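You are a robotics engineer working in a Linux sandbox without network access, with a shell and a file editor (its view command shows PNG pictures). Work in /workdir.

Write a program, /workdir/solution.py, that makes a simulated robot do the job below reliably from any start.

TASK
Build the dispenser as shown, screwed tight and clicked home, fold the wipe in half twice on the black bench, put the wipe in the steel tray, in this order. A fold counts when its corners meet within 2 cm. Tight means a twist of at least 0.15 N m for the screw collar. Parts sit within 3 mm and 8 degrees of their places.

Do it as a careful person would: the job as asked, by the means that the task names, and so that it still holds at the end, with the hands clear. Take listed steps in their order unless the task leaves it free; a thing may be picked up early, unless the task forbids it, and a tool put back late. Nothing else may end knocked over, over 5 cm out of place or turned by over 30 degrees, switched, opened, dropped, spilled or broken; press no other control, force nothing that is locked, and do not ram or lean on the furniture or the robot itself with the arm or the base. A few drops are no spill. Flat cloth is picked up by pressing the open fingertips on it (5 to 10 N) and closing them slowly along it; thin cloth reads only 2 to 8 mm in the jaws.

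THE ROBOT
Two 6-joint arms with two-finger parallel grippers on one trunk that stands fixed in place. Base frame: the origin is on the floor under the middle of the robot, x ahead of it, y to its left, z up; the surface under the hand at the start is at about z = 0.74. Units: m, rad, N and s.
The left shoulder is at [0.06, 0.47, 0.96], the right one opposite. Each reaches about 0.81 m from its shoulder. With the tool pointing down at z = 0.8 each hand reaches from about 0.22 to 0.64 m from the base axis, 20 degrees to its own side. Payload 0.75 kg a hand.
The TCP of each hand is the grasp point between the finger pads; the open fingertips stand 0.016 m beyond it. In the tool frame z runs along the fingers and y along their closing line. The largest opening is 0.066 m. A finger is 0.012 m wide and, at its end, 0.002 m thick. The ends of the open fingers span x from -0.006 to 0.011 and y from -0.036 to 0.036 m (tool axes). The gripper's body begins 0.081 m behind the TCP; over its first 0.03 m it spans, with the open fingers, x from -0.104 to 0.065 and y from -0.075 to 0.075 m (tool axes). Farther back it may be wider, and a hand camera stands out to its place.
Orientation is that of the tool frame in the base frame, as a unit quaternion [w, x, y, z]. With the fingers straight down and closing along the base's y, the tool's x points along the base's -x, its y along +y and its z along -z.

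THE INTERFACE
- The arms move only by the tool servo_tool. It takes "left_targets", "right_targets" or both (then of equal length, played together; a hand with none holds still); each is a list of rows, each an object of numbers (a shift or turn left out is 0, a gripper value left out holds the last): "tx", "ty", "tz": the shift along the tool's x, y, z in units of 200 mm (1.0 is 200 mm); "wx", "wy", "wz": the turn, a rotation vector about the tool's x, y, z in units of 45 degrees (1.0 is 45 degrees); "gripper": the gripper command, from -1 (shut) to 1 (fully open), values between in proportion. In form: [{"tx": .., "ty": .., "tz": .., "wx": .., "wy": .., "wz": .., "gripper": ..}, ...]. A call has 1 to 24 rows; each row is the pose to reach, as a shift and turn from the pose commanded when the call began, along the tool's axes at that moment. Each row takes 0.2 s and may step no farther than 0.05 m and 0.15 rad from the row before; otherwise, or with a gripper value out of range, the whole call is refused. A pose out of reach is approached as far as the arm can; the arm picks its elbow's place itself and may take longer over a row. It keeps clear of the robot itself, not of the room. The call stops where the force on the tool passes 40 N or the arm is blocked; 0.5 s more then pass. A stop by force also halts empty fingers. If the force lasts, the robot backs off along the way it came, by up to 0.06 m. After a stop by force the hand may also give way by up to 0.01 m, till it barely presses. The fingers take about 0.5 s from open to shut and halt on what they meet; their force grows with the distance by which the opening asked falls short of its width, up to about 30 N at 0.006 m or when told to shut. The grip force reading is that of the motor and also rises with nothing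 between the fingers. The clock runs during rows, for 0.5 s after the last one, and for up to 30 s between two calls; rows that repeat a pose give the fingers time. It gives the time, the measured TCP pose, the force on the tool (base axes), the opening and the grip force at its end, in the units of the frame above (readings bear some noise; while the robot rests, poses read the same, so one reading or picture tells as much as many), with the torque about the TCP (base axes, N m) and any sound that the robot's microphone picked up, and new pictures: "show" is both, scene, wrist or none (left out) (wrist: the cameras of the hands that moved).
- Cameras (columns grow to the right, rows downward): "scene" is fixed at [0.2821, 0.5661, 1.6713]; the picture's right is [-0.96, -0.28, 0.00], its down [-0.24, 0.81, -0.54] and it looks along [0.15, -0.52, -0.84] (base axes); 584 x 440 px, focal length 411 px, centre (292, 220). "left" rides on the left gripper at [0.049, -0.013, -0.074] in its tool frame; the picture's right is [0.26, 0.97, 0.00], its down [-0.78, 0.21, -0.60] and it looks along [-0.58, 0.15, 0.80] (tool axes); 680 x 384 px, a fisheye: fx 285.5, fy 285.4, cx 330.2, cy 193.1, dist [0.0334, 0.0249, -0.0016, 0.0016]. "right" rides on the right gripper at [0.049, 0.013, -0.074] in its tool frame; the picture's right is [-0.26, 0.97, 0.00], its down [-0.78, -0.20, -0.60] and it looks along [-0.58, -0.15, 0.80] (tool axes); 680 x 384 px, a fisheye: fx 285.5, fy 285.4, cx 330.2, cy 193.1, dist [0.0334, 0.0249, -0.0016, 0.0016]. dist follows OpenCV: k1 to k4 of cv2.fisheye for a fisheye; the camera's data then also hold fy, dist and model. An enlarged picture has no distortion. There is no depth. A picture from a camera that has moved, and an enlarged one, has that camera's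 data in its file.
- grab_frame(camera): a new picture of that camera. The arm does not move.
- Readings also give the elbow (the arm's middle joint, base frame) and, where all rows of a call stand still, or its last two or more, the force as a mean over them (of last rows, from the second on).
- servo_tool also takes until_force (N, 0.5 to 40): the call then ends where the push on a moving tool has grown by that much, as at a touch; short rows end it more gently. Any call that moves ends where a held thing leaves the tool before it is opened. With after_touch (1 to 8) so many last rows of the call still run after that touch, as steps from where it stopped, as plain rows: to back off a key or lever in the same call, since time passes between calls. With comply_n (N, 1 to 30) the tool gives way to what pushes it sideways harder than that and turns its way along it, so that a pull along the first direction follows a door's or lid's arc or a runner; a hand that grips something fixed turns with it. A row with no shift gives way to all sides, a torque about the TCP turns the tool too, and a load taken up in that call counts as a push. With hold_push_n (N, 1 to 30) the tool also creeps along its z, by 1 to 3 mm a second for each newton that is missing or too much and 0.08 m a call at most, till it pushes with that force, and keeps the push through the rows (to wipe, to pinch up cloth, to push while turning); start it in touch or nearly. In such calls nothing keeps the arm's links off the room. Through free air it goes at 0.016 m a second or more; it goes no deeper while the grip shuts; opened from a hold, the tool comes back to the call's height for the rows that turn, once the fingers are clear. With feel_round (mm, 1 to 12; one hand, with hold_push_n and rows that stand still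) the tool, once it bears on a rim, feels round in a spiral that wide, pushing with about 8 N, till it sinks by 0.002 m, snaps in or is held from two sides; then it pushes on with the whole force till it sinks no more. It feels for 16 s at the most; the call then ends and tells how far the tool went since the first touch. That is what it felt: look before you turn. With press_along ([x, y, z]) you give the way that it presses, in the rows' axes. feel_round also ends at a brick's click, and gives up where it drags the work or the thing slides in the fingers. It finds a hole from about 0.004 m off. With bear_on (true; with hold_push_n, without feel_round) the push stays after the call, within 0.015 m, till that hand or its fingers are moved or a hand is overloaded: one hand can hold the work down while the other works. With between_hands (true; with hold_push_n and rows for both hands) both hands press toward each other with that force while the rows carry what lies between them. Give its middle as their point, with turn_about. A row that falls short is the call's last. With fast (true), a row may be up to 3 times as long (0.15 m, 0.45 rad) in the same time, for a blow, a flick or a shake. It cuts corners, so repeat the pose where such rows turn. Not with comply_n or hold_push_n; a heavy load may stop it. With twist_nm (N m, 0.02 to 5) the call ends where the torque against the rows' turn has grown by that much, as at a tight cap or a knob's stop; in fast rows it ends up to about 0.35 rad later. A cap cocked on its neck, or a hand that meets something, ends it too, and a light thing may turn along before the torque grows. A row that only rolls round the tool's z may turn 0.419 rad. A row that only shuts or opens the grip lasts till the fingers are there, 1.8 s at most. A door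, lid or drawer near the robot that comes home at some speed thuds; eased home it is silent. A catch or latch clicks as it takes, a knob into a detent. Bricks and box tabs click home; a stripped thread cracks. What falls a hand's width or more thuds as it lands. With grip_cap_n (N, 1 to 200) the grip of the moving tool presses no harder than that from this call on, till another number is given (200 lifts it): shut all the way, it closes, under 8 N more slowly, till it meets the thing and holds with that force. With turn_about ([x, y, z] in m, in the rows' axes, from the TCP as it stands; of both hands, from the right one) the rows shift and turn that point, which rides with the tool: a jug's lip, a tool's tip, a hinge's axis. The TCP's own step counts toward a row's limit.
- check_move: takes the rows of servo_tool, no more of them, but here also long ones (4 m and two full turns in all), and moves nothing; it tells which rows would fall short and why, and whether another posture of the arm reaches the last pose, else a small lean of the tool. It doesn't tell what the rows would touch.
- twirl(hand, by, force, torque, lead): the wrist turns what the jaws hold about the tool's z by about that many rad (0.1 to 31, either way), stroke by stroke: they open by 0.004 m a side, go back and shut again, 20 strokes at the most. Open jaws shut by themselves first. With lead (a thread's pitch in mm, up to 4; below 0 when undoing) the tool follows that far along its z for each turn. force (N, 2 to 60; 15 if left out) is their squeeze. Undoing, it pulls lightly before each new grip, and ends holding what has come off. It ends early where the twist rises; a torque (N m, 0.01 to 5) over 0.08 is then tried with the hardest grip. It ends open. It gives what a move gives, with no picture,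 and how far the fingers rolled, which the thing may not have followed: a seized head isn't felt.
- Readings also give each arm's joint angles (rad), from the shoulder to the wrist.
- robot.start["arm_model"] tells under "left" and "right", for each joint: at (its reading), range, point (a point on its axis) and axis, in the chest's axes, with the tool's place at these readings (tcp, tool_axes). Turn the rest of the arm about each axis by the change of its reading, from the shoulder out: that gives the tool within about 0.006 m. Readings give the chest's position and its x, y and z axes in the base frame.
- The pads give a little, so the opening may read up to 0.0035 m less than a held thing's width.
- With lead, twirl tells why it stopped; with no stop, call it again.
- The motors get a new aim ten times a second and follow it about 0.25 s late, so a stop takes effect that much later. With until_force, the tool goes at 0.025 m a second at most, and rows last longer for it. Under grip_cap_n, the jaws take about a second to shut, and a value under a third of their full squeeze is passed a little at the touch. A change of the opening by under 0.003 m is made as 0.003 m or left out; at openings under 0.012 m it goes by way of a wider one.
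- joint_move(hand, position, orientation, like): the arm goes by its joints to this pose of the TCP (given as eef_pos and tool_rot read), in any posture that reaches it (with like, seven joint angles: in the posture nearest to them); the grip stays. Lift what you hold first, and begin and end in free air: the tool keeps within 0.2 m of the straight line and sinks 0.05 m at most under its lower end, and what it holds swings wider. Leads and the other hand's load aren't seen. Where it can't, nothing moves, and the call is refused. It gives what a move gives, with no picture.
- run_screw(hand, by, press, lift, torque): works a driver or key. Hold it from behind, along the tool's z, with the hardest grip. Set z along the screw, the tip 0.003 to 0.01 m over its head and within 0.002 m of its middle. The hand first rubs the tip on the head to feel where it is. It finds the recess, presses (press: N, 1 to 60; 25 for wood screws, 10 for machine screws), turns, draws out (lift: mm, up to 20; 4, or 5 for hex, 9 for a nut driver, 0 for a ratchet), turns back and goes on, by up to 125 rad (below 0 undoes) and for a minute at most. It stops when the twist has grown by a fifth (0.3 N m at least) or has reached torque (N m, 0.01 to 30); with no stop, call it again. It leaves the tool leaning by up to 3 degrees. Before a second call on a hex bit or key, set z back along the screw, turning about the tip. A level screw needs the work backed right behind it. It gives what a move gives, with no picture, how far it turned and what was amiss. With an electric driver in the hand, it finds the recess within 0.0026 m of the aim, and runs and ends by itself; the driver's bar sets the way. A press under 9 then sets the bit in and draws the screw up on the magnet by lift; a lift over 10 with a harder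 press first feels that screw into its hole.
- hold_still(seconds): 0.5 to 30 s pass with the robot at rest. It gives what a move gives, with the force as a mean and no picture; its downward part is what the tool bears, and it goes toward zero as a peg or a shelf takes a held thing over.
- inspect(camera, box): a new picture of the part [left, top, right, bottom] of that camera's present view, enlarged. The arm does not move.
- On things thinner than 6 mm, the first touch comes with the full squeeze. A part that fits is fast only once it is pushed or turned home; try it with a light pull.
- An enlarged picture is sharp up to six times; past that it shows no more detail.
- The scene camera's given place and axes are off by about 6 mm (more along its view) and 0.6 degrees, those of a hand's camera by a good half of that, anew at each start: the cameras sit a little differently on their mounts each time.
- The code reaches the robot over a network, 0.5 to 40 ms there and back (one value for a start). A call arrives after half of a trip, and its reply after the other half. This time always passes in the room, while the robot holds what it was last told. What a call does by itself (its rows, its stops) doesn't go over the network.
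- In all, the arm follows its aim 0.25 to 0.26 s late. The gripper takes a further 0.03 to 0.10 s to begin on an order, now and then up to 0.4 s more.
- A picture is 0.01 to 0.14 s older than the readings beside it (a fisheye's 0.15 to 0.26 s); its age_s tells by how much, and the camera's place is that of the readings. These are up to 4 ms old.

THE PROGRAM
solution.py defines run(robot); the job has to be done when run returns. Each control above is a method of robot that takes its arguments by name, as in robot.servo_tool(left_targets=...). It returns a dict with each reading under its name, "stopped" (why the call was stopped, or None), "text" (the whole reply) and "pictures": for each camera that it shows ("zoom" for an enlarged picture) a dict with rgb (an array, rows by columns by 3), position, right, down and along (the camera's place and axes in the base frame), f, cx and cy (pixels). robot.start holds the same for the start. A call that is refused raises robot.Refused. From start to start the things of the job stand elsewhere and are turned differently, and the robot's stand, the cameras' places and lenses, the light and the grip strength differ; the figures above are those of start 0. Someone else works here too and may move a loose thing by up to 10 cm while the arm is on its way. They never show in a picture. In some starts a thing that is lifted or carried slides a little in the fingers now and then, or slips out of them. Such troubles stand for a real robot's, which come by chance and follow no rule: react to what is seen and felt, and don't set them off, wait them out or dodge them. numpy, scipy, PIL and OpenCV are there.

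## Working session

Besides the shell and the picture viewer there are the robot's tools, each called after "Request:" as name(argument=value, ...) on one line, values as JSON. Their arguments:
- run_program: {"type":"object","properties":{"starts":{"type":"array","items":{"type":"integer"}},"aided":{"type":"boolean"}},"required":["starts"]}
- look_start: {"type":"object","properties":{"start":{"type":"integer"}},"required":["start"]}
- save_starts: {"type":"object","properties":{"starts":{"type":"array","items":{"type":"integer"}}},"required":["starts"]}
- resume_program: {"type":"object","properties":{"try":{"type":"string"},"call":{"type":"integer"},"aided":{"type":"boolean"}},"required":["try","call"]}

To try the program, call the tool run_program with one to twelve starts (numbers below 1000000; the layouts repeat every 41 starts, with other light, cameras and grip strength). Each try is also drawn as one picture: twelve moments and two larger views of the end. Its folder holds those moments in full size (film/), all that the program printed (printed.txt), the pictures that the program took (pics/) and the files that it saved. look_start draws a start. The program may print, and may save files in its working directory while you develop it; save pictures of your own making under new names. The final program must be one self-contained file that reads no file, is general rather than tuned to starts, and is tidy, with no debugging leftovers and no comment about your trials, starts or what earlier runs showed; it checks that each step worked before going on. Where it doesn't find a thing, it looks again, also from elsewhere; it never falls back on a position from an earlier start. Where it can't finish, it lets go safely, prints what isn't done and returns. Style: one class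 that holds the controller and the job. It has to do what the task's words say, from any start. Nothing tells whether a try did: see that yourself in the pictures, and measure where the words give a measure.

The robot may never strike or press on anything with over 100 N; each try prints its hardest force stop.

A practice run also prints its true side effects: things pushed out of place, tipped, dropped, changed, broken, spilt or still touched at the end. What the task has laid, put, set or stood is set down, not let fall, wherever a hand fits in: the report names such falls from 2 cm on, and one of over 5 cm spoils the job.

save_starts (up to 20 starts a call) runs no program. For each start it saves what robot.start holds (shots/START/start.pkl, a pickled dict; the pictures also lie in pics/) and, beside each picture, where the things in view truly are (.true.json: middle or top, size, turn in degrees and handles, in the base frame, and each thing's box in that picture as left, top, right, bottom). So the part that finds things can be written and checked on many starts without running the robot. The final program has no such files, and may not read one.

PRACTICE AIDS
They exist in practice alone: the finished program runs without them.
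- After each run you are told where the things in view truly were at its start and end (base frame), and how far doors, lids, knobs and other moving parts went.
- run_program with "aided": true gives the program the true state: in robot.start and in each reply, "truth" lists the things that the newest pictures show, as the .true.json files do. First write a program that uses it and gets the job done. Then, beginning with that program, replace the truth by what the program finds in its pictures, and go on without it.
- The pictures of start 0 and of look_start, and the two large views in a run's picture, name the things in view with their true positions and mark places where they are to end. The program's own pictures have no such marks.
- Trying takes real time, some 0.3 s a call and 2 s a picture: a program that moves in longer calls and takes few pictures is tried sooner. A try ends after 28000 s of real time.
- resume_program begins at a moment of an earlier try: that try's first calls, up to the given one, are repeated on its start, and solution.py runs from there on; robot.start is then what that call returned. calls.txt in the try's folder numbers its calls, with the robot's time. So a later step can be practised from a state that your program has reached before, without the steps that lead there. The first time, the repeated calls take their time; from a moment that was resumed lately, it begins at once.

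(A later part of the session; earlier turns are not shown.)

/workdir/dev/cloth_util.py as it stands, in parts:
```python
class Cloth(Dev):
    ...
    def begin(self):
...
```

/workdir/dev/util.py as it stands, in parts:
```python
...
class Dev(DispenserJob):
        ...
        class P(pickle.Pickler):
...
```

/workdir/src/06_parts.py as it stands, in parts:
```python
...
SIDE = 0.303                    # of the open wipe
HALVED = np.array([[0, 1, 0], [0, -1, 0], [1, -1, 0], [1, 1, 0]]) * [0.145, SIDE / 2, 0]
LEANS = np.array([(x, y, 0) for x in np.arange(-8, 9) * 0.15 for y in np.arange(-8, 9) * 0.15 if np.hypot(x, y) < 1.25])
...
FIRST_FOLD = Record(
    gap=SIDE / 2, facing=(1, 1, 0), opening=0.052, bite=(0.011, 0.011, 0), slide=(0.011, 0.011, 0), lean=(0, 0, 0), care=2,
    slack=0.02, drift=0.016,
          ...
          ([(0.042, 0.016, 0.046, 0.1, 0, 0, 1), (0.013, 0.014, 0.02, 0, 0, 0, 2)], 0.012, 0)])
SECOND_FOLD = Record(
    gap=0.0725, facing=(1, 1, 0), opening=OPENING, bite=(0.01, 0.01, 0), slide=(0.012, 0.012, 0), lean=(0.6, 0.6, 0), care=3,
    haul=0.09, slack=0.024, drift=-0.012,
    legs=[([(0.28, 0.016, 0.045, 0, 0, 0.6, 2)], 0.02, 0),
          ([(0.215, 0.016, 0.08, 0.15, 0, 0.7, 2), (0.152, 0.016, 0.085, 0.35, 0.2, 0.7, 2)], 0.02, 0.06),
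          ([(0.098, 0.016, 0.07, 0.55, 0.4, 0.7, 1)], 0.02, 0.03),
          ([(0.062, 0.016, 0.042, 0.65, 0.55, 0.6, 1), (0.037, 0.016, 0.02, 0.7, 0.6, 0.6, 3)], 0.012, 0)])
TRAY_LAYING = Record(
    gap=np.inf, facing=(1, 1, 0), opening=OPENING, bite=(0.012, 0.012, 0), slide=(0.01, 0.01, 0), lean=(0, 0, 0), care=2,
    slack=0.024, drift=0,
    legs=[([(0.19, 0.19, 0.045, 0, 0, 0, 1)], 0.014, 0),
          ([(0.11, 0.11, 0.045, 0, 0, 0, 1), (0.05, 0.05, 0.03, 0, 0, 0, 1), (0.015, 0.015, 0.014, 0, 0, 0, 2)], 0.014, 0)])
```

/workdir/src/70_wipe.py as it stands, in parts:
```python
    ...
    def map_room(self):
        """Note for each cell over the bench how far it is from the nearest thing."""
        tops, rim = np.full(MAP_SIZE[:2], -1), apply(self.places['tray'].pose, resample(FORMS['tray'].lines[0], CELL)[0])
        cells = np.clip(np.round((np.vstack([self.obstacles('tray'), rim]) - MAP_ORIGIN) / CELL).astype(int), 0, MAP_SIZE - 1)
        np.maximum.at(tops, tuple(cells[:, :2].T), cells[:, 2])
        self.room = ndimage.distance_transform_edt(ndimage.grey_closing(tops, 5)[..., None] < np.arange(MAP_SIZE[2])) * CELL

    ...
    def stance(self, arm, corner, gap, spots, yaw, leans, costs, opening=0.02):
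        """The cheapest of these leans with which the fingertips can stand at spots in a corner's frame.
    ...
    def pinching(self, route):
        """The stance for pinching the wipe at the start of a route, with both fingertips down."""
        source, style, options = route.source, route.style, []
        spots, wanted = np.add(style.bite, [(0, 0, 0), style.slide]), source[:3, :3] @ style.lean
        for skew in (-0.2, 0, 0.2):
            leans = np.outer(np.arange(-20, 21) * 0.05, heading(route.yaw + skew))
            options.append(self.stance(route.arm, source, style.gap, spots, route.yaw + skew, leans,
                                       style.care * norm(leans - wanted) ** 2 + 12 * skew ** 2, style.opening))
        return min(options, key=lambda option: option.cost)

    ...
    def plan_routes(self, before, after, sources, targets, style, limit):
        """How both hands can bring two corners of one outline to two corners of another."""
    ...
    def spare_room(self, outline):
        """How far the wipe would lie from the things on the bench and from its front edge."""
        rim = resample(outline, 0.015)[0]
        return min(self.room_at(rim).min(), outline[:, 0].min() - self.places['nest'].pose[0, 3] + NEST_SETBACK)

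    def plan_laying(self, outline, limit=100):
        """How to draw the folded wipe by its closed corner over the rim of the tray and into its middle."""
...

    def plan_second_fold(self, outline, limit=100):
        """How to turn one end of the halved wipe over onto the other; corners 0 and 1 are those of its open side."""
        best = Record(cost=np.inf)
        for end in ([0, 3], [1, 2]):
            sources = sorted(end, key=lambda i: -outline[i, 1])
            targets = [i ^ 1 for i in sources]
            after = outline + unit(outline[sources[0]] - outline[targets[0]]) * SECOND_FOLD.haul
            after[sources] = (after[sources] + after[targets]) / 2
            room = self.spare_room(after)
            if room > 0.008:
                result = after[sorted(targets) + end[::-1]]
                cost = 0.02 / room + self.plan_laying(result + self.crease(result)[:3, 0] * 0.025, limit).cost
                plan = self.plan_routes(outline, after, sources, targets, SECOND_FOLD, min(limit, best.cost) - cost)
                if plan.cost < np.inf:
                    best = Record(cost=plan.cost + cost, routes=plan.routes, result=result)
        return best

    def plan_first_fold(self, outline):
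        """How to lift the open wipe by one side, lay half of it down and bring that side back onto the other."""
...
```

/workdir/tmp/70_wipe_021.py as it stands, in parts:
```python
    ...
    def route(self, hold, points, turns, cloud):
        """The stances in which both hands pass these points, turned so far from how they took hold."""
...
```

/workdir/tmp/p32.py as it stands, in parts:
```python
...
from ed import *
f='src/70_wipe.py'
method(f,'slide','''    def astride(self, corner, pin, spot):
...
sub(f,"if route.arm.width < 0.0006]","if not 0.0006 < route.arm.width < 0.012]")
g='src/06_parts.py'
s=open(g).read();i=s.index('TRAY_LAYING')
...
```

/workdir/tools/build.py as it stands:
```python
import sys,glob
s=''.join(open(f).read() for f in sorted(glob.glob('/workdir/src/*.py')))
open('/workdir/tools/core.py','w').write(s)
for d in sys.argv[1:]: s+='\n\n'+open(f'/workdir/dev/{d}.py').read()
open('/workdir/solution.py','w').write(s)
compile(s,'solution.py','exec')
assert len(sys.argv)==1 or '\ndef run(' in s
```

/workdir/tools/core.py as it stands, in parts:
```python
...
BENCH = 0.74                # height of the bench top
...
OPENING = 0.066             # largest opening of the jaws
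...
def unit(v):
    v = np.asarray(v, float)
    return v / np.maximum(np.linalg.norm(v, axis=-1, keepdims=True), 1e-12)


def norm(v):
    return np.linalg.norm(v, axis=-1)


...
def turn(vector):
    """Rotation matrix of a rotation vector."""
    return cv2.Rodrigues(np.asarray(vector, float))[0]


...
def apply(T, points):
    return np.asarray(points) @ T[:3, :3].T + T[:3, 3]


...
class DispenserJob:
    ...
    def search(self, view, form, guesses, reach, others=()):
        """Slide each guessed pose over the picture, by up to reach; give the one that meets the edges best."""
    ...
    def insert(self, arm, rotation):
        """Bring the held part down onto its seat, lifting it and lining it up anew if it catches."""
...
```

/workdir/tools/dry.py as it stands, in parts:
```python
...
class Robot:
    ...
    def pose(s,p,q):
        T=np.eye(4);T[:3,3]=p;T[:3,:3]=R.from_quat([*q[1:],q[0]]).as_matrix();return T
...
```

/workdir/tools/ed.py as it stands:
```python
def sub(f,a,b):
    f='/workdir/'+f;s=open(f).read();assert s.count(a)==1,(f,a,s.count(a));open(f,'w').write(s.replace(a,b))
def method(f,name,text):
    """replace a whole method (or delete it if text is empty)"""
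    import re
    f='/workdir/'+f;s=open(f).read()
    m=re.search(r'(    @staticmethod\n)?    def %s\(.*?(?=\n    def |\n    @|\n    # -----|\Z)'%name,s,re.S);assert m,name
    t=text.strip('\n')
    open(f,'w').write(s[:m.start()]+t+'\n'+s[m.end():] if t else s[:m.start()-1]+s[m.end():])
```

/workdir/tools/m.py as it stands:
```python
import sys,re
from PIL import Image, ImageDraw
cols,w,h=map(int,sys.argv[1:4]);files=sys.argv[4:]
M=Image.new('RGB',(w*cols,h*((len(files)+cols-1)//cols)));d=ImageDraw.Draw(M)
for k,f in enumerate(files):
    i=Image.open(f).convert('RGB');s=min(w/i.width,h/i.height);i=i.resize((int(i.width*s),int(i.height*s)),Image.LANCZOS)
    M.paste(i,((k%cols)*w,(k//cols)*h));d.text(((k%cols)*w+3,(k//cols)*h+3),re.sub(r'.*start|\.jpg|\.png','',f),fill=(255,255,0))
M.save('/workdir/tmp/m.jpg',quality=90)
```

```bash
cd /workdir
cp src/70_wipe.py tmp/70_wipe_032.py; cp src/06_parts.py tmp/06_parts_032.py
cat > tmp/p33.py <<'E'
import sys;sys.path.insert(0,'tools')
from ed import *
f='src/70_wipe.py'
method(f,'plan_second_fold','''    def plan_matching(self, outline, limit=100):
        """How to lift the overhanging end of the quartered wipe and lay it on the end beneath; corners 0 and 1 are its own."""
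        after, ends = outline.copy(), sorted([0, 1], key=lambda i: -outline[i, 1])
        after[:2] = outline[:2] + unit(outline[:1:-1] - outline[:2]) * (norm(outline[:1:-1] - outline[:2]).sum() - 2 * QUARTER)
        cost = self.plan_laying(outline + (after - outline)[:2].mean(0) * [[1], [1], [0.5], [0.5]], limit).cost
        plan = self.plan_routes(outline, after, ends, ends, MATCHING, limit - cost)
        return Record(cost=plan.cost + cost, routes=plan.routes, result=after)

    def plan_second_fold(self, outline, limit=100):
        """How to turn one end of the halved wipe over and past the other; corners 0 and 1 are those of its open side."""
        best = Record(cost=np.inf)
        for end in ([0, 3], [1, 2]):
            sources = sorted(end, key=lambda i: -outline[i, 1])
            targets = [i ^ 1 for i in sources]
            back = unit(outline[sources[0]] - outline[targets[0]])
            for haul in HAULS:
                after = outline + back * haul
                result = np.vstack([after[sorted(targets)] + back * x for x in (-OVERHANG, QUARTER - OVERHANG / 2)])[[0, 1, 3, 2]]
                room = self.spare_room(result)
                if room > 0.008:
                    plan = self.plan_routes(outline, after, sources, targets, SECOND_FOLD, min(limit, best.cost))
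                    if plan.cost < np.inf:
                        cost = plan.cost + 0.02 / room + self.plan_matching(result, min(limit, best.cost) - plan.cost).cost
                        if cost < best.cost:
                            best = Record(cost=cost, routes=plan.routes, result=result)
        return best
''')
for m in ('crease','astride','stroke'):method(f,m,'')
g='src/06_parts.py'
s=open(g).read();i=s.index('SECOND_FOLD');k=s.index('TRAY_LAYING')
open(g,'w').write(s[:i]+'''SECOND_FOLD = Record(
    gap=0.0725, facing=(1, 1, 0), opening=OPENING, bite=(0.012, 0.012, 0), slide=(0.012, 0.012, 0), lean=(0.6, 0.6, 0), care=3,
    slack=0.024, drift=-0.012,
    legs=[([(0.27, 0.016, 0.06, 0, 0, 0.6, 1)], 0.02, 0),
          ([(0.21, 0.016, 0.105, 0.15, 0, 0.7, 1), (0.15, 0.016, 0.115, 0.35, 0.2, 0.7, 1)], 0.02, 0.06),
          ([(0.07, 0.016, 0.11, 0.55, 0.4, 0.7, 1), (0.02, 0.016, 0.065, 0.65, 0.55, 0.6, 1),
            (-0.015, 0.016, 0.022, 0.7, 0.6, 0.6, 2)], 0.014, 0)])
MATCHING = Record(
    gap=0.0725, facing=(1, 1, 0), opening=OPENING, bite=(0.012, 0.012, 0), slide=(0.011, 0.011, 0), lean=(0.2, 0.2, 0), care=2,
    slack=0.02, drift=0.01,
    legs=[([(0.02, 0.016, 0.085, 0.1, 0, 0.4, 1), (0.08, 0.016, 0.125, 0.2, -0.1, 0.5, 1), (0.135, 0.016, 0.13, 0.4, -0.2, 0.5, 1),
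            (0.175, 0.016, 0.105, 0.4, -0.2, 0.5, 1)], 0.016, 0.06),
          ([(0.125, 0.016, 0.095, 0.3, 0, 0.5, 1), (0.085, 0.016, 0.068, 0.2, 0, 0.4, 1)], 0.014, 0.03),
          ([(0.042, 0.016, 0.042, 0.1, 0.1, 0.3, 1), (0.014, 0.014, 0.02, 0, 0.2, 0.2, 2)], 0.012, 0)])
'''+s[k:])
sub(g,"HALVED =","QUARTER = 0.147                 # and of the quartered one\nOVERHANG = 0.06                 # how far the end that is turned over first lands beyond the other\nHAULS = (0.04, 0.09, 0.14)      # how far the wipe may be drawn back before that\nHALVED =")
E
python tmp/p33.py; grep -n -B2 -A3 "def bisector" src/70_wipe.py; cat > dev/plan1.py <<'E'
def main(j,robot):
    j.begin();j.map_room();t=time.time();p=j.plan_first_fold(j.wipe)
    if p.cost>=100:print(j.layout,'no plan',round(time.time()-t));return
    q=j.plan_second_fold(p.result);m=j.plan_matching(q.result)
    f=lambda P:(P[:,:2]*1000).round().astype(int).tolist()
    print(j.layout,round(time.time()-t),'s',round(p.cost,1),[round(r.cost,1) for x in (p,q,m) for r in x.routes],f(p.result[:2]),f(q.result))
E
python tools/build.py cache util cloth_util spy plan1; export OMP_NUM_THREADS=1 OPENBLAS_NUM_THREADS=1; time (echo 0 3 5 9 18 7 8 10 16 4 15 2 | xargs -n1 -P2 python tools/dry.py 2>&1 | sed 's/np.float64//g' | cut -c1-200)
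```

```text
64-
65-    @staticmethod
66:    def bisector(corner):
67-        return azimuth(corner[:, 0] + corner[:, 1])
68-
69-    @staticmethod
Traceback (most recent call last):
  File "/workdir/tools/dry.py", line 41, in <module>
    shutil.rmtree('/workdir/tmp/dry',ignore_errors=True);os.makedirs('/workdir/tmp/dry');os.chdir('/workdir/tmp/dry')
                                                                                         ~~~~~~~~^^^^^^^^^^^^^^^^^^^^
FileNotFoundError: [Errno 2] No such file or directory: '/workdir/tmp/dry'
Traceback (most recent call last):
  File "/workdir/solution.py", line 2049, in run
    try:main(j,robot)
        ~~~~^^^^^^^^^
  File "/workdir/solution.py", line 2085, in main
    j.begin();j.map_room();t=time.time();p=j.plan_first_fold(j.wipe)
    ~~~~~~~^^
  File "/workdir/solution.py", line 2028, in begin
    self.park(self.right);self.park(self.left)
    ~~~~~~~~~^^^^^^^^^^^^
  File "/workdir/solution.py", line 981, in park
    self.travel(arm, pose((0.35, arm.shoulder[1], 0.98), downward(0)), OPENING)
    ~~~~~~~~~~~^^^^^^^^^^^^^^^^^^^^^^^^^^^^^^^^^^^^^^^^^^^^^^^^^^^^^^^^^^^^^^^^
  File "/workdir/solution.py", line 1013, in travel
    self.anchor(arm)
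    ~~~~~~~~~~~^^^^^
  File "/workdir/solution.py", line 485, in anchor
    self.note('anchor', aim - arm.sag - arm.q)  # dev
    ~~~~~~~~~^^^^^^^^^^^^^^^^^^^^^^^^^^^^^^^^^
  File "/workdir/solution.py", line 1972, in note
    open('log.txt','a').write('%d %.0fs '%(self.calls,self.clock)+' '.join(map(f,w))+'\n')
    ~~~~^^^^^^^^^^^^^^^
FileNotFoundError: [Errno 2] No such file or directory: 'log.txt'

During handling of the above exception, another exception occurred:

Traceback (most recent call last):
  File "/workdir/tools/dry.py", line 49, in <module>
    g['run'](Robot(int(sys.argv[1])))
    ~~~~~~~~^^^^^^^^^^^^^^^^^^^^^^^^^
  File "/workdir/solution.py", line 2050, in run
    except Exception:j.note(traceback.format_exc());print(traceback.format_exc()[-200:])
                     ~~~~~~^^^^^^^^^^^^^^^^^^^^^^^^
  File "/workdir/solution.py", line 1972, in note
    open('log.txt','a').write('%d %.0fs '%(self.calls,self.clock)+' '.join(map(f,w))+'\n')
    ~~~~^^^^^^^^^^^^^^^
FileNotFoundError: [Errno 2] No such file or directory: 'log.txt'
9 no plan 55
5 no plan 57
18 no plan 46
7 no plan 51
8 no plan 54
10 no plan 54
16 no plan 46
4 no plan 52
15 no plan 51
2 no plan 51
real	4m33.689s
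user	8m49.592s
sys	0m1.395s
```

```bash
cd /workdir && sed -i "s#shutil.rmtree('/workdir/tmp/dry',ignore_errors=True);os.makedirs('/workdir/tmp/dry');os.chdir('/workdir/tmp/dry')#d='/workdir/tmp/dry/'+sys.argv[1];shutil.rmtree(d,ignore_errors=True);os.makedirs(d);os.chdir(d)#" tools/dry.py && cat > dev/plan2.py <<'E'
def main(j,robot):
    j.begin();j.map_room();t=time.time()
    print(j.layout,'nest',j.places['nest'].pose[:2,3],'tray',j.places['tray'].pose[:2,3],'wipe',j.wipe.mean(0)[:2])
    Q=np.array([[0,1,0],[0,-1,0],[1,-1,0],[1,1,0]])*[0.177,0.0725,0]
    H=np.array([[0,1,0],[0,-1,0],[1,-1,0],[1,1,0]])*[0.3,0.0725,0]
    # (x,y): middle of the bottom's free end; yaw: inward
    for name in ('match','fold.04','fold.09','fold.14'):
      print(name)
      for yaw in range(-180,180,30):
        ok=[]
        for x,y in np.mgrid[0.24:0.66:0.03,-0.24:0.25:0.04].reshape(2,-1).T:
            T=pose((x,y,BENCH),turn(Z*np.radians(yaw)));res=apply(T,Q-X*OVERHANG)
            if j.spare_room(res)<0.008:continue
            e=sorted([0,1],key=lambda i:-res[i,1])
            if name=='match':c=j.plan_routes(res,apply(T,Q),e,e,MATCHING,30).cost
            else:
                src=apply(T,H-X*float(name[4:]))
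                if j.spare_room(src)<0.008:continue
                c=j.plan_routes(src,apply(T,H),[3-i for i in e],e,SECOND_FOLD,30).cost
            if c<30:ok.append((round(c,1),round(x,2),round(y,2)))
        if ok:o=np.array(ok);print('  yaw',yaw,len(ok),'best',np.array(min(ok)),'x',o[:,1].min(),o[:,1].max(),'y',o[:,2].min(),o[:,2].max())
E
python tools/build.py cache util cloth_util spy plan2; export OMP_NUM_THREADS=1 OPENBLAS_NUM_THREADS=1; time (for s in 10 13; do python tools/dry.py $s > tmp/o$s.txt 2>&1 & done; wait); cat tmp/o10.txt tmp/o13.txt | cut -c1-150
```

```text
10 nest [0.4166 0.2975] tray [ 0.4138 -0.2829] wipe [0.4576 0.0142]
match
  yaw -180 9 best [2.   0.36 0.  ] x 0.36 0.42 y -0.08 0.08
  yaw -150 1 best [ 3.    0.36 -0.04] x 0.36 0.36 y -0.04 -0.04
  yaw -60 1 best [6.3  0.42 0.04] x 0.42 0.42 y 0.04 0.04
  yaw -30 13 best [3.3  0.42 0.04] x 0.39 0.51 y -0.04 0.12
  yaw 0 21 best [5.   0.39 0.  ] x 0.36 0.51 y -0.08 0.08
  yaw 30 9 best [ 2.9   0.42 -0.04] x 0.39 0.48 y -0.04 0.04
  yaw 60 1 best [ 6.    0.42 -0.04] x 0.42 0.42 y -0.04 -0.04
  yaw 150 2 best [2.4  0.36 0.08] x 0.36 0.36 y 0.04 0.08
fold.04
  yaw -180 7 best [8.  0.6 0. ] x 0.57 0.6 y -0.04 0.08
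  yaw 150 1 best [8.   0.57 0.  ] x 0.57 0.57 y 0.0 0.0
fold.09
  yaw -180 9 best [5.8  0.54 0.  ] x 0.51 0.57 y -0.08 0.08
  yaw -150 3 best [5.7  0.54 0.  ] x 0.54 0.57 y 0.0 0.04
  yaw 150 3 best [5.8  0.54 0.  ] x 0.54 0.57 y -0.04 0.0
fold.14
  yaw -180 10 best [5.1  0.51 0.  ] x 0.48 0.54 y -0.08 0.08
  yaw -150 6 best [4.3  0.48 0.  ] x 0.48 0.51 y 0.0 0.08
  yaw -120 1 best [7.8  0.45 0.04] x 0.45 0.45 y 0.04 0.04
  yaw 150 7 best [4.9  0.51 0.  ] x 0.48 0.54 y -0.04 0.04
13 nest [0.5616 0.1417] tray [ 0.5546 -0.4364] wipe [ 0.5159 -0.1279]
match
  yaw 0 5 best [ 5.1   0.45 -0.08] x 0.45 0.51 y -0.08 -0.04
  yaw 30 5 best [ 4.2   0.48 -0.08] x 0.48 0.51 y -0.12 -0.04
fold.04
fold.09
  yaw -180 1 best [ 8.4   0.6  -0.04] x 0.6 0.6 y -0.04 -0.04
  yaw -150 1 best [ 8.3   0.6  -0.04] x 0.6 0.6 y -0.04 -0.04
fold.14
  yaw -180 5 best [ 5.7   0.54 -0.04] x 0.54 0.57 y -0.12 -0.04
  yaw -150 3 best [ 4.5   0.54 -0.04] x 0.54 0.57 y -0.08 -0.04
real	0m17.792s
user	0m24.307s
sys	0m0.302s
```

```bash
cd /workdir && cat > tmp/p34.py <<'E'
import sys;sys.path.insert(0,'tools')
from ed import *
f='src/70_wipe.py';g='src/06_parts.py'
sub(f,"options.append(self.stance(route.arm, source, style.gap, spots,","options.append(self.stance(route.arm, source, style.berth, spots,")
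sub(g,"gap=SIDE / 2, facing","gap=SIDE / 2, berth=SIDE / 2, facing")
sub(g,"gap=0.0725, facing=(1, 1, 0), opening=OPENING, bite=(0.012, 0.012, 0), slide=(0.012","gap=0.0725, berth=0.0725, facing=(1, 1, 0), opening=OPENING, bite=(0.012, 0.012, 0), slide=(0.012")
sub(g,"gap=0.0725, facing=(1, 1, 0), opening=OPENING, bite=(0.012, 0.012, 0), slide=(0.011","gap=0.0725, berth=0.125, facing=(1, 1, 0), opening=OPENING, bite=(0.012, 0.012, 0), slide=(0.011")
sub(g,"gap=np.inf, facing","gap=np.inf, berth=np.inf, facing")
sub(g,"HAULS = (0.04, 0.09, 0.14)  ","HAULS = (0.07, 0.1, 0.13)   ")
E
python tmp/p34.py; python tools/build.py cache util cloth_util spy plan2; export OMP_NUM_THREADS=1 OPENBLAS_NUM_THREADS=1; (for s in 10 13; do python tools/dry.py $s > tmp/o$s.txt 2>&1 & done; wait); for s in 10 13; do sed '/fold.04/,$d' tmp/o$s.txt; done | cut -c1-150; python tools/build.py cache util cloth_util spy plan1;  time (echo 0 3 5 9 18 7 8 10 16 4 15 2 | xargs -n1 -P2 python tools/dry.py 2>&1 | sed 's/np.float64//g' | cut -c1-200)
```

```text
10 nest [0.4166 0.2975] tray [ 0.4138 -0.2829] wipe [0.4576 0.0142]
match
  yaw -180 9 best [1.1  0.36 0.  ] x 0.36 0.42 y -0.08 0.08
  yaw -150 8 best [ 1.5   0.36 -0.04] x 0.36 0.45 y -0.04 0.04
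  yaw -120 2 best [4.   0.36 0.  ] x 0.36 0.39 y 0.0 0.0
  yaw -90 1 best [7.   0.36 0.04] x 0.36 0.36 y 0.04 0.04
  yaw -60 7 best [3.4  0.33 0.04] x 0.33 0.42 y 0.0 0.04
  yaw -30 24 best [1.9  0.39 0.04] x 0.33 0.51 y -0.04 0.12
  yaw 0 33 best [1.6  0.39 0.  ] x 0.33 0.51 y -0.08 0.08
  yaw 30 16 best [ 1.7   0.39 -0.04] x 0.33 0.48 y -0.04 0.08
  yaw 60 8 best [ 3.3   0.33 -0.04] x 0.33 0.42 y -0.04 0.04
  yaw 90 1 best [ 6.7   0.36 -0.04] x 0.36 0.36 y -0.04 -0.04
  yaw 120 7 best [2.3  0.36 0.04] x 0.36 0.48 y 0.0 0.08
  yaw 150 10 best [1.2  0.36 0.08] x 0.36 0.48 y -0.04 0.08
13 nest [0.5616 0.1417] tray [ 0.5546 -0.4364] wipe [ 0.5159 -0.1279]
match
  yaw 0 5 best [ 2.8   0.45 -0.04] x 0.45 0.51 y -0.08 -0.04
  yaw 30 5 best [ 3.6   0.48 -0.08] x 0.48 0.51 y -0.12 -0.04
0 no plan 62
3 no plan 67
5 no plan 71
9 no plan 71
18 no plan 54
7 no plan 63
8 no plan 60
10 no plan 62
16 no plan 54
4 no plan 56
15 no plan 58
2 no plan 57
real	6m24.816s
user	12m20.228s
sys	0m1.640s
```

```bash
cd /workdir && cat > tmp/an11.py <<'E'
import re,glob,sys,numpy as np
def vs(l):return np.array([[float(x) for x in g.split()] for g in re.findall(r'\((-?\d+ -?\d+ -?\d+)\)',l)])
f=lambda v:' '.join('%4d'%x for x in v)
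n=np.linalg.norm
for run in sys.argv[1:]:
  for s in [0,3,5,9,18,7,8,10,16,4,15,2]:
    L=open(f'runs/{run}_start{s}/log.txt').read().replace(',','').split('\n')
    g=np.array([float(x) for x in re.search(r'\[(.*)\]',[l for l in L if 'GAUGE' in l][0])[1].split()])
    O=[vs(l) for l in L if 'OUTLINE' in l];W=[vs(l)+g for l in L if 'WIPE fold2' in l];W1=[vs(l)+g for l in L if 'WIPE fold1' in l][0]
    if len(O)<2 or not W:continue
    o=O[1];w=W[-1];A=np.argsort(n(W1-O[0][0],axis=1));lo,up=A[:2],A[2:];lo=lo[np.argsort(W1[lo,2])];up=up[np.argsort(W1[up,2])]
    u=(o[3]-o[2])/n(o[3]-o[2]);c=w[lo].mean(0);ex=(o[3]-c)*[1,1,0];d=n(ex);ex/=d;ey=np.cross([0,0,1],ex);ey*=np.sign(ey@(o[2]-o[3]))
    off=(w[up]-c)@np.array([ex,ey]).T;Lg=n(W1[lo].mean(0)-W1[up].mean(0))
    print(run,'%2d'%s,'d %.0f L %.0f'%(d,Lg),'off',f(off[0]),f(off[1]),' k=%.0f'%(off[:,0].mean()-2*d+Lg),'k303=%.0f'%(off[:,0].mean()-2*d+303),'skew*300 %.0f'%(-300*u@ex))
E
python tmp/an11.py 032 031 030
```

```text
032  0 d 152 L 292 off   20  -11   22  -17  k=11 k303=21 skew*300 -45
032  3 d 164 L 292 off   33    5   32    9  k=-2 k303=9 skew*300 -42
032  5 d 134 L 288 off   -9    5  -12    1  k=8 k303=23 skew*300 -47
032  9 d 171 L 294 off   65  -82   64  -77  k=18 k303=27 skew*300 -165
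032 18 d 158 L 297 off   27    2   23   -1  k=7 k303=13 skew*300 -38
032  7 d 143 L 290 off  -13   -4  -24   -4  k=-15 k303=-2 skew*300 -79
032  8 d 142 L 278 off    9  -33    9  -35  k=4 k303=29 skew*300 -64
032 10 d 151 L 295 off    3   25   30   30  k=10 k303=18 skew*300 -40
032 16 d 139 L 295 off   -2   -4   -4   -3  k=14 k303=22 skew*300 -52
032  4 d 168 L 288 off   56  -41   56  -36  k=10 k303=24 skew*300 -98
032 15 d 152 L 291 off    0   13    2   46  k=-11 k303=1 skew*300 -31
032  2 d 144 L 290 off   -2   -2   -7    0  k=-3 k303=10 skew*300 -62
030  0 d 142 L 282 off    0  -52   54   31  k=26 k303=47 skew*300 -127
030  3 d 142 L 298 off   -2    0   -7    0  k=9 k303=15 skew*300 -27
030  5 d 135 L 299 off   -6    2  -19    9  k=17 k303=21 skew*300 -34
030  9 d 133 L 292 off    0    6    2   11  k=27 k303=38 skew*300 -35
030 18 d 141 L 299 off  -15   -2  -21   -4  k=-1 k303=3 skew*300 -38
030  7 d 141 L 294 off  -16   -8   -9    1  k=-1 k303=9 skew*300 -52
030  8 d 144 L 288 off   15    9   24  -13  k=20 k303=35 skew*300 -45
030 10 d 146 L 295 off   15    2    5    8  k=12 k303=21 skew*300 -24
030 16 d 136 L 296 off  -18   -5   54   21  k=43 k303=50 skew*300 -47
030  4 d 134 L 298 off   -3    0   -6    0  k=23 k303=29 skew*300 -34
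030 15 d 150 L 293 off    9   -6    3    4  k=0 k303=10 skew*300 -45
030  2 d 145 L 297 off   11    0   11    1  k=19 k303=25 skew*300 -44
```

```bash
cd /workdir && sed -n 5,45p dev/cloth2.py | cut -c1-240; for d in runs/018_*; do grep -E "PINCH|pinch" $d/log.txt | cut -c1-120 | head -8; done; sed -n 1,26p dev/cloth8.py | cut -c1-240
```

```text
def main(j,robot):
    L,R=j.arms
    w=[t for t in robot.start['truth'] if t['name']=='wipe'][0];j.wc=np.array(w['centre']);own=j.own=np.array(w['own_corners'])
    k={261:0,203:1,303:2,285:3,211:4,298:5}[int(round(own[0,0]*1000))]
    j.survey();j.save('survey')
    own[:,2]=BENCH;nl,nr,fr,fl=own;ex=unit(fl-nl+fr-nr);ey=np.cross(Z,ex)
    # inset along, inset across, closing angle from travel (toward the diagonal across the corner), opening
    a,b,ang,op=[(.014,.014,45,.060),(.008,.014,0,.036),(.014,.008,90,.036),(.014,.014,-45,.030),(.018,.014,0,.026),(.011,.011,45,.040)][k]
    j.note('STYLE',k,a,b,ang,op)
    P={};sides={'left':1,'right':-1}
    for arm,c,t in((L,fl,nl),(R,fr,nr)):
        s=sides[arm.name];p=c-ex*a-s*ey*b;q=t+ex*a-s*ey*b
        yaw,lean=j.stance(arm,p,azimuth(ex)-s*np.radians(ang),0.8);lean2=0.0
        if q[0]<0.26:q[0]=0.26
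        P[arm.name]=(p,q,yaw,lean,lean2);T=j.tiptoe(p,downward(yaw,lean,yaw));j.note('stance',arm.name,yaw,lean,j.strain(arm,T))
        j.touch_down(arm,T,op)
    j.hand(R,'down')
    j.gather(j.arms,op);j.note('WIDTH',L.width,R.width,[apply(j.tool(arm),TIP)-P[arm.name][0] for arm in j.arms]);j.hand(R,'shut');j.hand(L,'shut')
    def at(arm,s):
        p,q,yaw,l0,l1=P[arm.name];u=(1-np.cos(np.pi*s))/2
        return j.tiptoe(p+(q-p)*u+Z*(0.1*np.sin(np.pi*s)+0.012*s),downward(yaw,l0+(l1-l0)*u,yaw))
    for s0,s1,n in((0.03,0.5,14),(0.53,1,14)):
        j.drive([(arm,np.array([j.joints(arm,at(arm,s)) for s in np.linspace(s0,s1,n)]),None) for arm in j.arms],free=False);j.wipe('arc');j.note('WIDTH',L.width,R.width)
    j.note('END',[apply(j.tool(arm),TIP)-P[arm.name][1] for arm in j.arms]);j.hand(R,'end')
    for arm in j.arms:j.jaws(arm,0.04)
    j.drive([(arm,j.line(arm,shifted(j.tool(arm),Z*0.06),rows=5),None) for arm in j.arms])
    j.hand(R,'fold1');j.hand(L,'fold1');j.wipe('fold1')
    # two-layer pinches: at the corners and along the free edge
    tests=[(R,1,.014,.014,45,.060,0),(L,0,.008,.018,0,.040,0.02),(R,1,.008,.10,0,.040,0.0),(L,0,.030,.10,0,.040,0),(R,1,.018,.018,-45,.040,0),(L,0,.012,.012,45,.045,0)]
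    if k%2:tests=[(L if t[0] is R else R,1-t[1],*t[2:]) for t in tests]
    for arm,i,a,b,ang,op,roll in tests:
        own=j.own.copy();own[:,2]=BENCH;s=sides[arm.name];c=(own[i]+own[3-i])/2
        p=c+ex*a-s*ey*b
        if p[0]<0.25:continue
        yaw,lean=j.stance(arm,p,azimuth(ex)+s*np.radians(ang));Rm=downward(yaw,lean,yaw);Rm=turn(-ey*roll)@Rm
        force=[7,7,10,10,7,14][k]
        j.note('TEST',arm.name,a,b,ang,op,roll,force,'lean',lean);T=j.tiptoe(p,Rm)
        j.touch_down(arm,T,op,force);j.hand(arm,'down')
        j.gather([arm],op);w0=arm.width;j.rise(arm,0.035);j.note('WIDTH',w0,arm.width);j.hand(arm,'up');j.wipe('up',p,0.07)
        j.move(arm,shifted(T,Z*0.006),speed=0.01);j.jaws(arm,0.04);j.rise(arm,0.06);j.hand(arm,'after')
        j.travel(arm,pose((0.36,s*0.33,0.95),downward(0)))
MID=Record(gap=0.0725,facing=(1,0,0),opening=0.046,lean=(0,0,0),care=1.5,slack=0.018)
def variant(k):
    F=FIRST_FOLD;F.slack=0.02
    x,h,sw,la=[(0.014,0.022,0,0),(0.02,0.03,0,0),(0.016,0.02,0.7,0.6)][k%3]
    F.lay=[(-0.03,0.013,0.29,0.8,0,0,1),(0.04,0.013,0.22,0.8,0,0,1),(0.15,0.013,0.125,0.8,0,0,1),(0.11,0.014,0.1,0.6,0,0,1)]
    F.close=[(0.07,0.015,0.072,0.4+sw/3,la/3,0,1),(0.042,0.016,0.05,0.1+sw*0.8,la*0.7,0,1),(x,0.016,h,sw,la,0,2)]
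    d=(0.02,0.03)[k%2];top=(0.135,0.165)[(k//2)%2];MID.speed=(0.012,0.035,0.02)[k//4];a=d+(0.002,0.002,0.009)[k//4]
    MID.opening=d+0.018;MID.bite=(0,d-MID.opening/2,0);MID.slide=(0,MID.opening/2,0);MID.d=d
    MID.lay=[(0.15,a,top,0,0,0.6,1)];MID.close=[(0.105,a,0.115,0,0,0.6,1),(0.05,a,0.05,0,0,0.6,1),(0.008,a,0.02,0,0.3,0.6,1)]
def pinching(j,route):
    if route.style is not MID:return DispenserJob.pinching(j,route)
    MID.gap=0.2;s=DispenserJob.pinching(j,route);MID.gap=0.0725;return s
def plan_second_fold(j,outline,limit=100):
    best=Record(cost=np.inf)
    for end in ([0,3],[1,2]):
        Q=outline.copy();others=[i^1 for i in end];Q[others]=(outline[others]+outline[end])/2
        sources=sorted(others,key=lambda i:-Q[i,1])
        for shift in (0.07,0.12):
            after=Q+unit(Q[others[0]]-Q[end[0]])*shift;result=after[end+others[::-1]];room=j.spare_room(after)
            if room>0.015:
                cost=0.02/room+j.plan_laying(result,limit).cost
                plan=j.plan_routes(Q,after,sources,sources,MID,min(limit,best.cost)-cost)
                if plan.cost<np.inf:best=Record(cost=plan.cost+cost,routes=plan.routes,result=result,first=sources.index(others[0]))
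    return best
Cloth.find_corner=lambda j,*a:None if j.phase==2 else DispenserJob.find_corner(j,*a)
Cloth.pinching=pinching;Cloth.plan_second_fold=plan_second_fold
```

```bash
cd /workdir && for d in runs/018_*; do echo $d; grep -E "STYLE|TEST|WIDTH" $d/log.txt | cut -d' ' -f3- | cut -c1-70 | tr '\n' ' ' | sed 's/TEST/\n  TEST/g; s/0\.0/.0/g' | cut -c1-130; echo; done; sed -n 1,4p dev/cloth2.py | cut -c1-200; grep -n -A14 "def touch_down" runs/018_start0/solution.py | cut -c1-170;  grep -n -A10 "def gather" runs/018_start0/solution.py | cut -c1-170
```

```text
runs/018_start12
STYLE 1 .0080 .0140 0 .0360 WIDTH .0075 .0010 ([-0.8  0.6  1.9] [0.4 1.9 3.6]) WIDTH .0018 .0002 WIDTH .0018 .0002 
  TEST right .0080 .0180 0 .0400 .0200 7 lean .0000 WIDTH .0000 .0000 
  TEST right .0300 0.1000 0 .0400 0 7 lean 0.4500 WIDTH .0000 .0000 
  TEST left .0180 .0180 -45 .0400 0 7 lean .0000 WIDTH .0022 .0018 
  TEST right .0120 .0120 45 .0450 0 7 lean .0000 WIDTH .0017 .0017 

runs/018_start18
STYLE 5 .0110 .0110 45 .0400 

runs/018_start4
STYLE 3 .0140 .0140 -45 .0300 WIDTH .0020 .0015 ([-6.7 -5.1  3.9] [-4.4  4.1 -0.2]) WIDTH .0008 .0005 WIDTH .0008 .0005 
  TEST left .0140 .0140 45 .0600 0 10 lean .0000 WIDTH .0025 .0018 
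  TEST right .0080 .0180 0 .0400 .0200 10 lean .0000 WIDTH .0000 .0000 
  TEST left .0080 0.1000 0 .0400 .0000 10 lean .0500 WIDTH .0018 .0018 
  TEST right .0300 0.1000 0 .0400 0 10 lean 0.3500 WIDTH .0000 .0000 
  TEST left .0180 .0180 -45 .0400 0 10 lean .0000 WIDTH .0032 .0000 
  TEST right .0120 .0120 45 .0450 0 10 lean .0000 WIDTH .0020 .0020 

runs/018_start7
STYLE 0 .0140 .0140 45 .0600 WIDTH .0019 .0023 ([ -8.1 -17.8   4.8] [-13.9   6.4   5.5]) WIDTH .0019 .0019 WIDTH .0019 .0019 
  TEST right .0140 .0140 45 .0600 0 7 lean .0000 WIDTH .0023 .0023 
  TEST left .0300 0.1000 0 .0400 0 7 lean 0.5000 WIDTH .0133 .0000 

runs/018_start8
STYLE 4 .0180 .0140 0 .0260 WIDTH .0006 .0019 ([ 0.9 -0.5  1. ] [-3.7 -1.7 -1.6]) WIDTH .0000 .0019 WIDTH .0000 .0019 
  TEST right .0140 .0140 45 .0600 0 7 lean .0000 WIDTH .0034 .0034 
  TEST left .0080 .0180 0 .0400 .0200 7 lean .0000 WIDTH .0015 .0006 
  TEST right .0080 0.1000 0 .0400 .0000 7 lean .0000 WIDTH .0000 .0000 
  TEST left .0300 0.1000 0 .0400 0 7 lean 0.1000 WIDTH .0015 .0015 
  TEST right .0180 .0180 -45 .0400 0 7 lean .0000 WIDTH .0031 .0015 
  TEST left .0120 .0120 45 .0450 0 7 lean .0000 WIDTH .0015 .0015 

runs/018_start9
STYLE 2 .0140 .0080 90 .0360 WIDTH .0023 .0046 ([ -4.9 -12.3   3.8] [-7.9 11.5  5.4]) WIDTH .0023 .0015 WIDTH .0023 .0015 
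  TEST right .0140 .0140 45 .0600 0 10 lean .0000 WIDTH .0038 .0023 
  TEST left .0080 .0180 0 .0400 .0200 10 lean .0000 WIDTH .0015 .0015 
  TEST right .0080 0.1000 0 .0400 .0000 10 lean .0000 WIDTH .0027 .0027 
  TEST left .0300 0.1000 0 .0400 0 10 lean .0000 WIDTH .0019 .0019 
  TEST right .0180 .0180 -45 .0400 0 10 lean .0000 WIDTH .0015 .0015 
  TEST left .0120 .0120 45 .0450 0 10 lean .0000 WIDTH .0042 .0019 

def run(robot):
    j=Cloth(robot)
    try:main(j,robot)
    except Exception:j.note(traceback.format_exc());print(traceback.format_exc()[-200:])grep: runs/018_start0/solution.py: No such file or directory
grep: runs/018_start0/solution.py: No such file or directory
```

```bash
cd /workdir && python - <<'E'
import glob,subprocess
fs=[]
for d in sorted(glob.glob('runs/018_*')):
    a=sorted(glob.glob(d+'/t*_up.jpg'))[::2];fs+=a[1:5]
subprocess.run(['python','tools/m.py','8','240','180']+fs)
E
```

```text
(no output)
```

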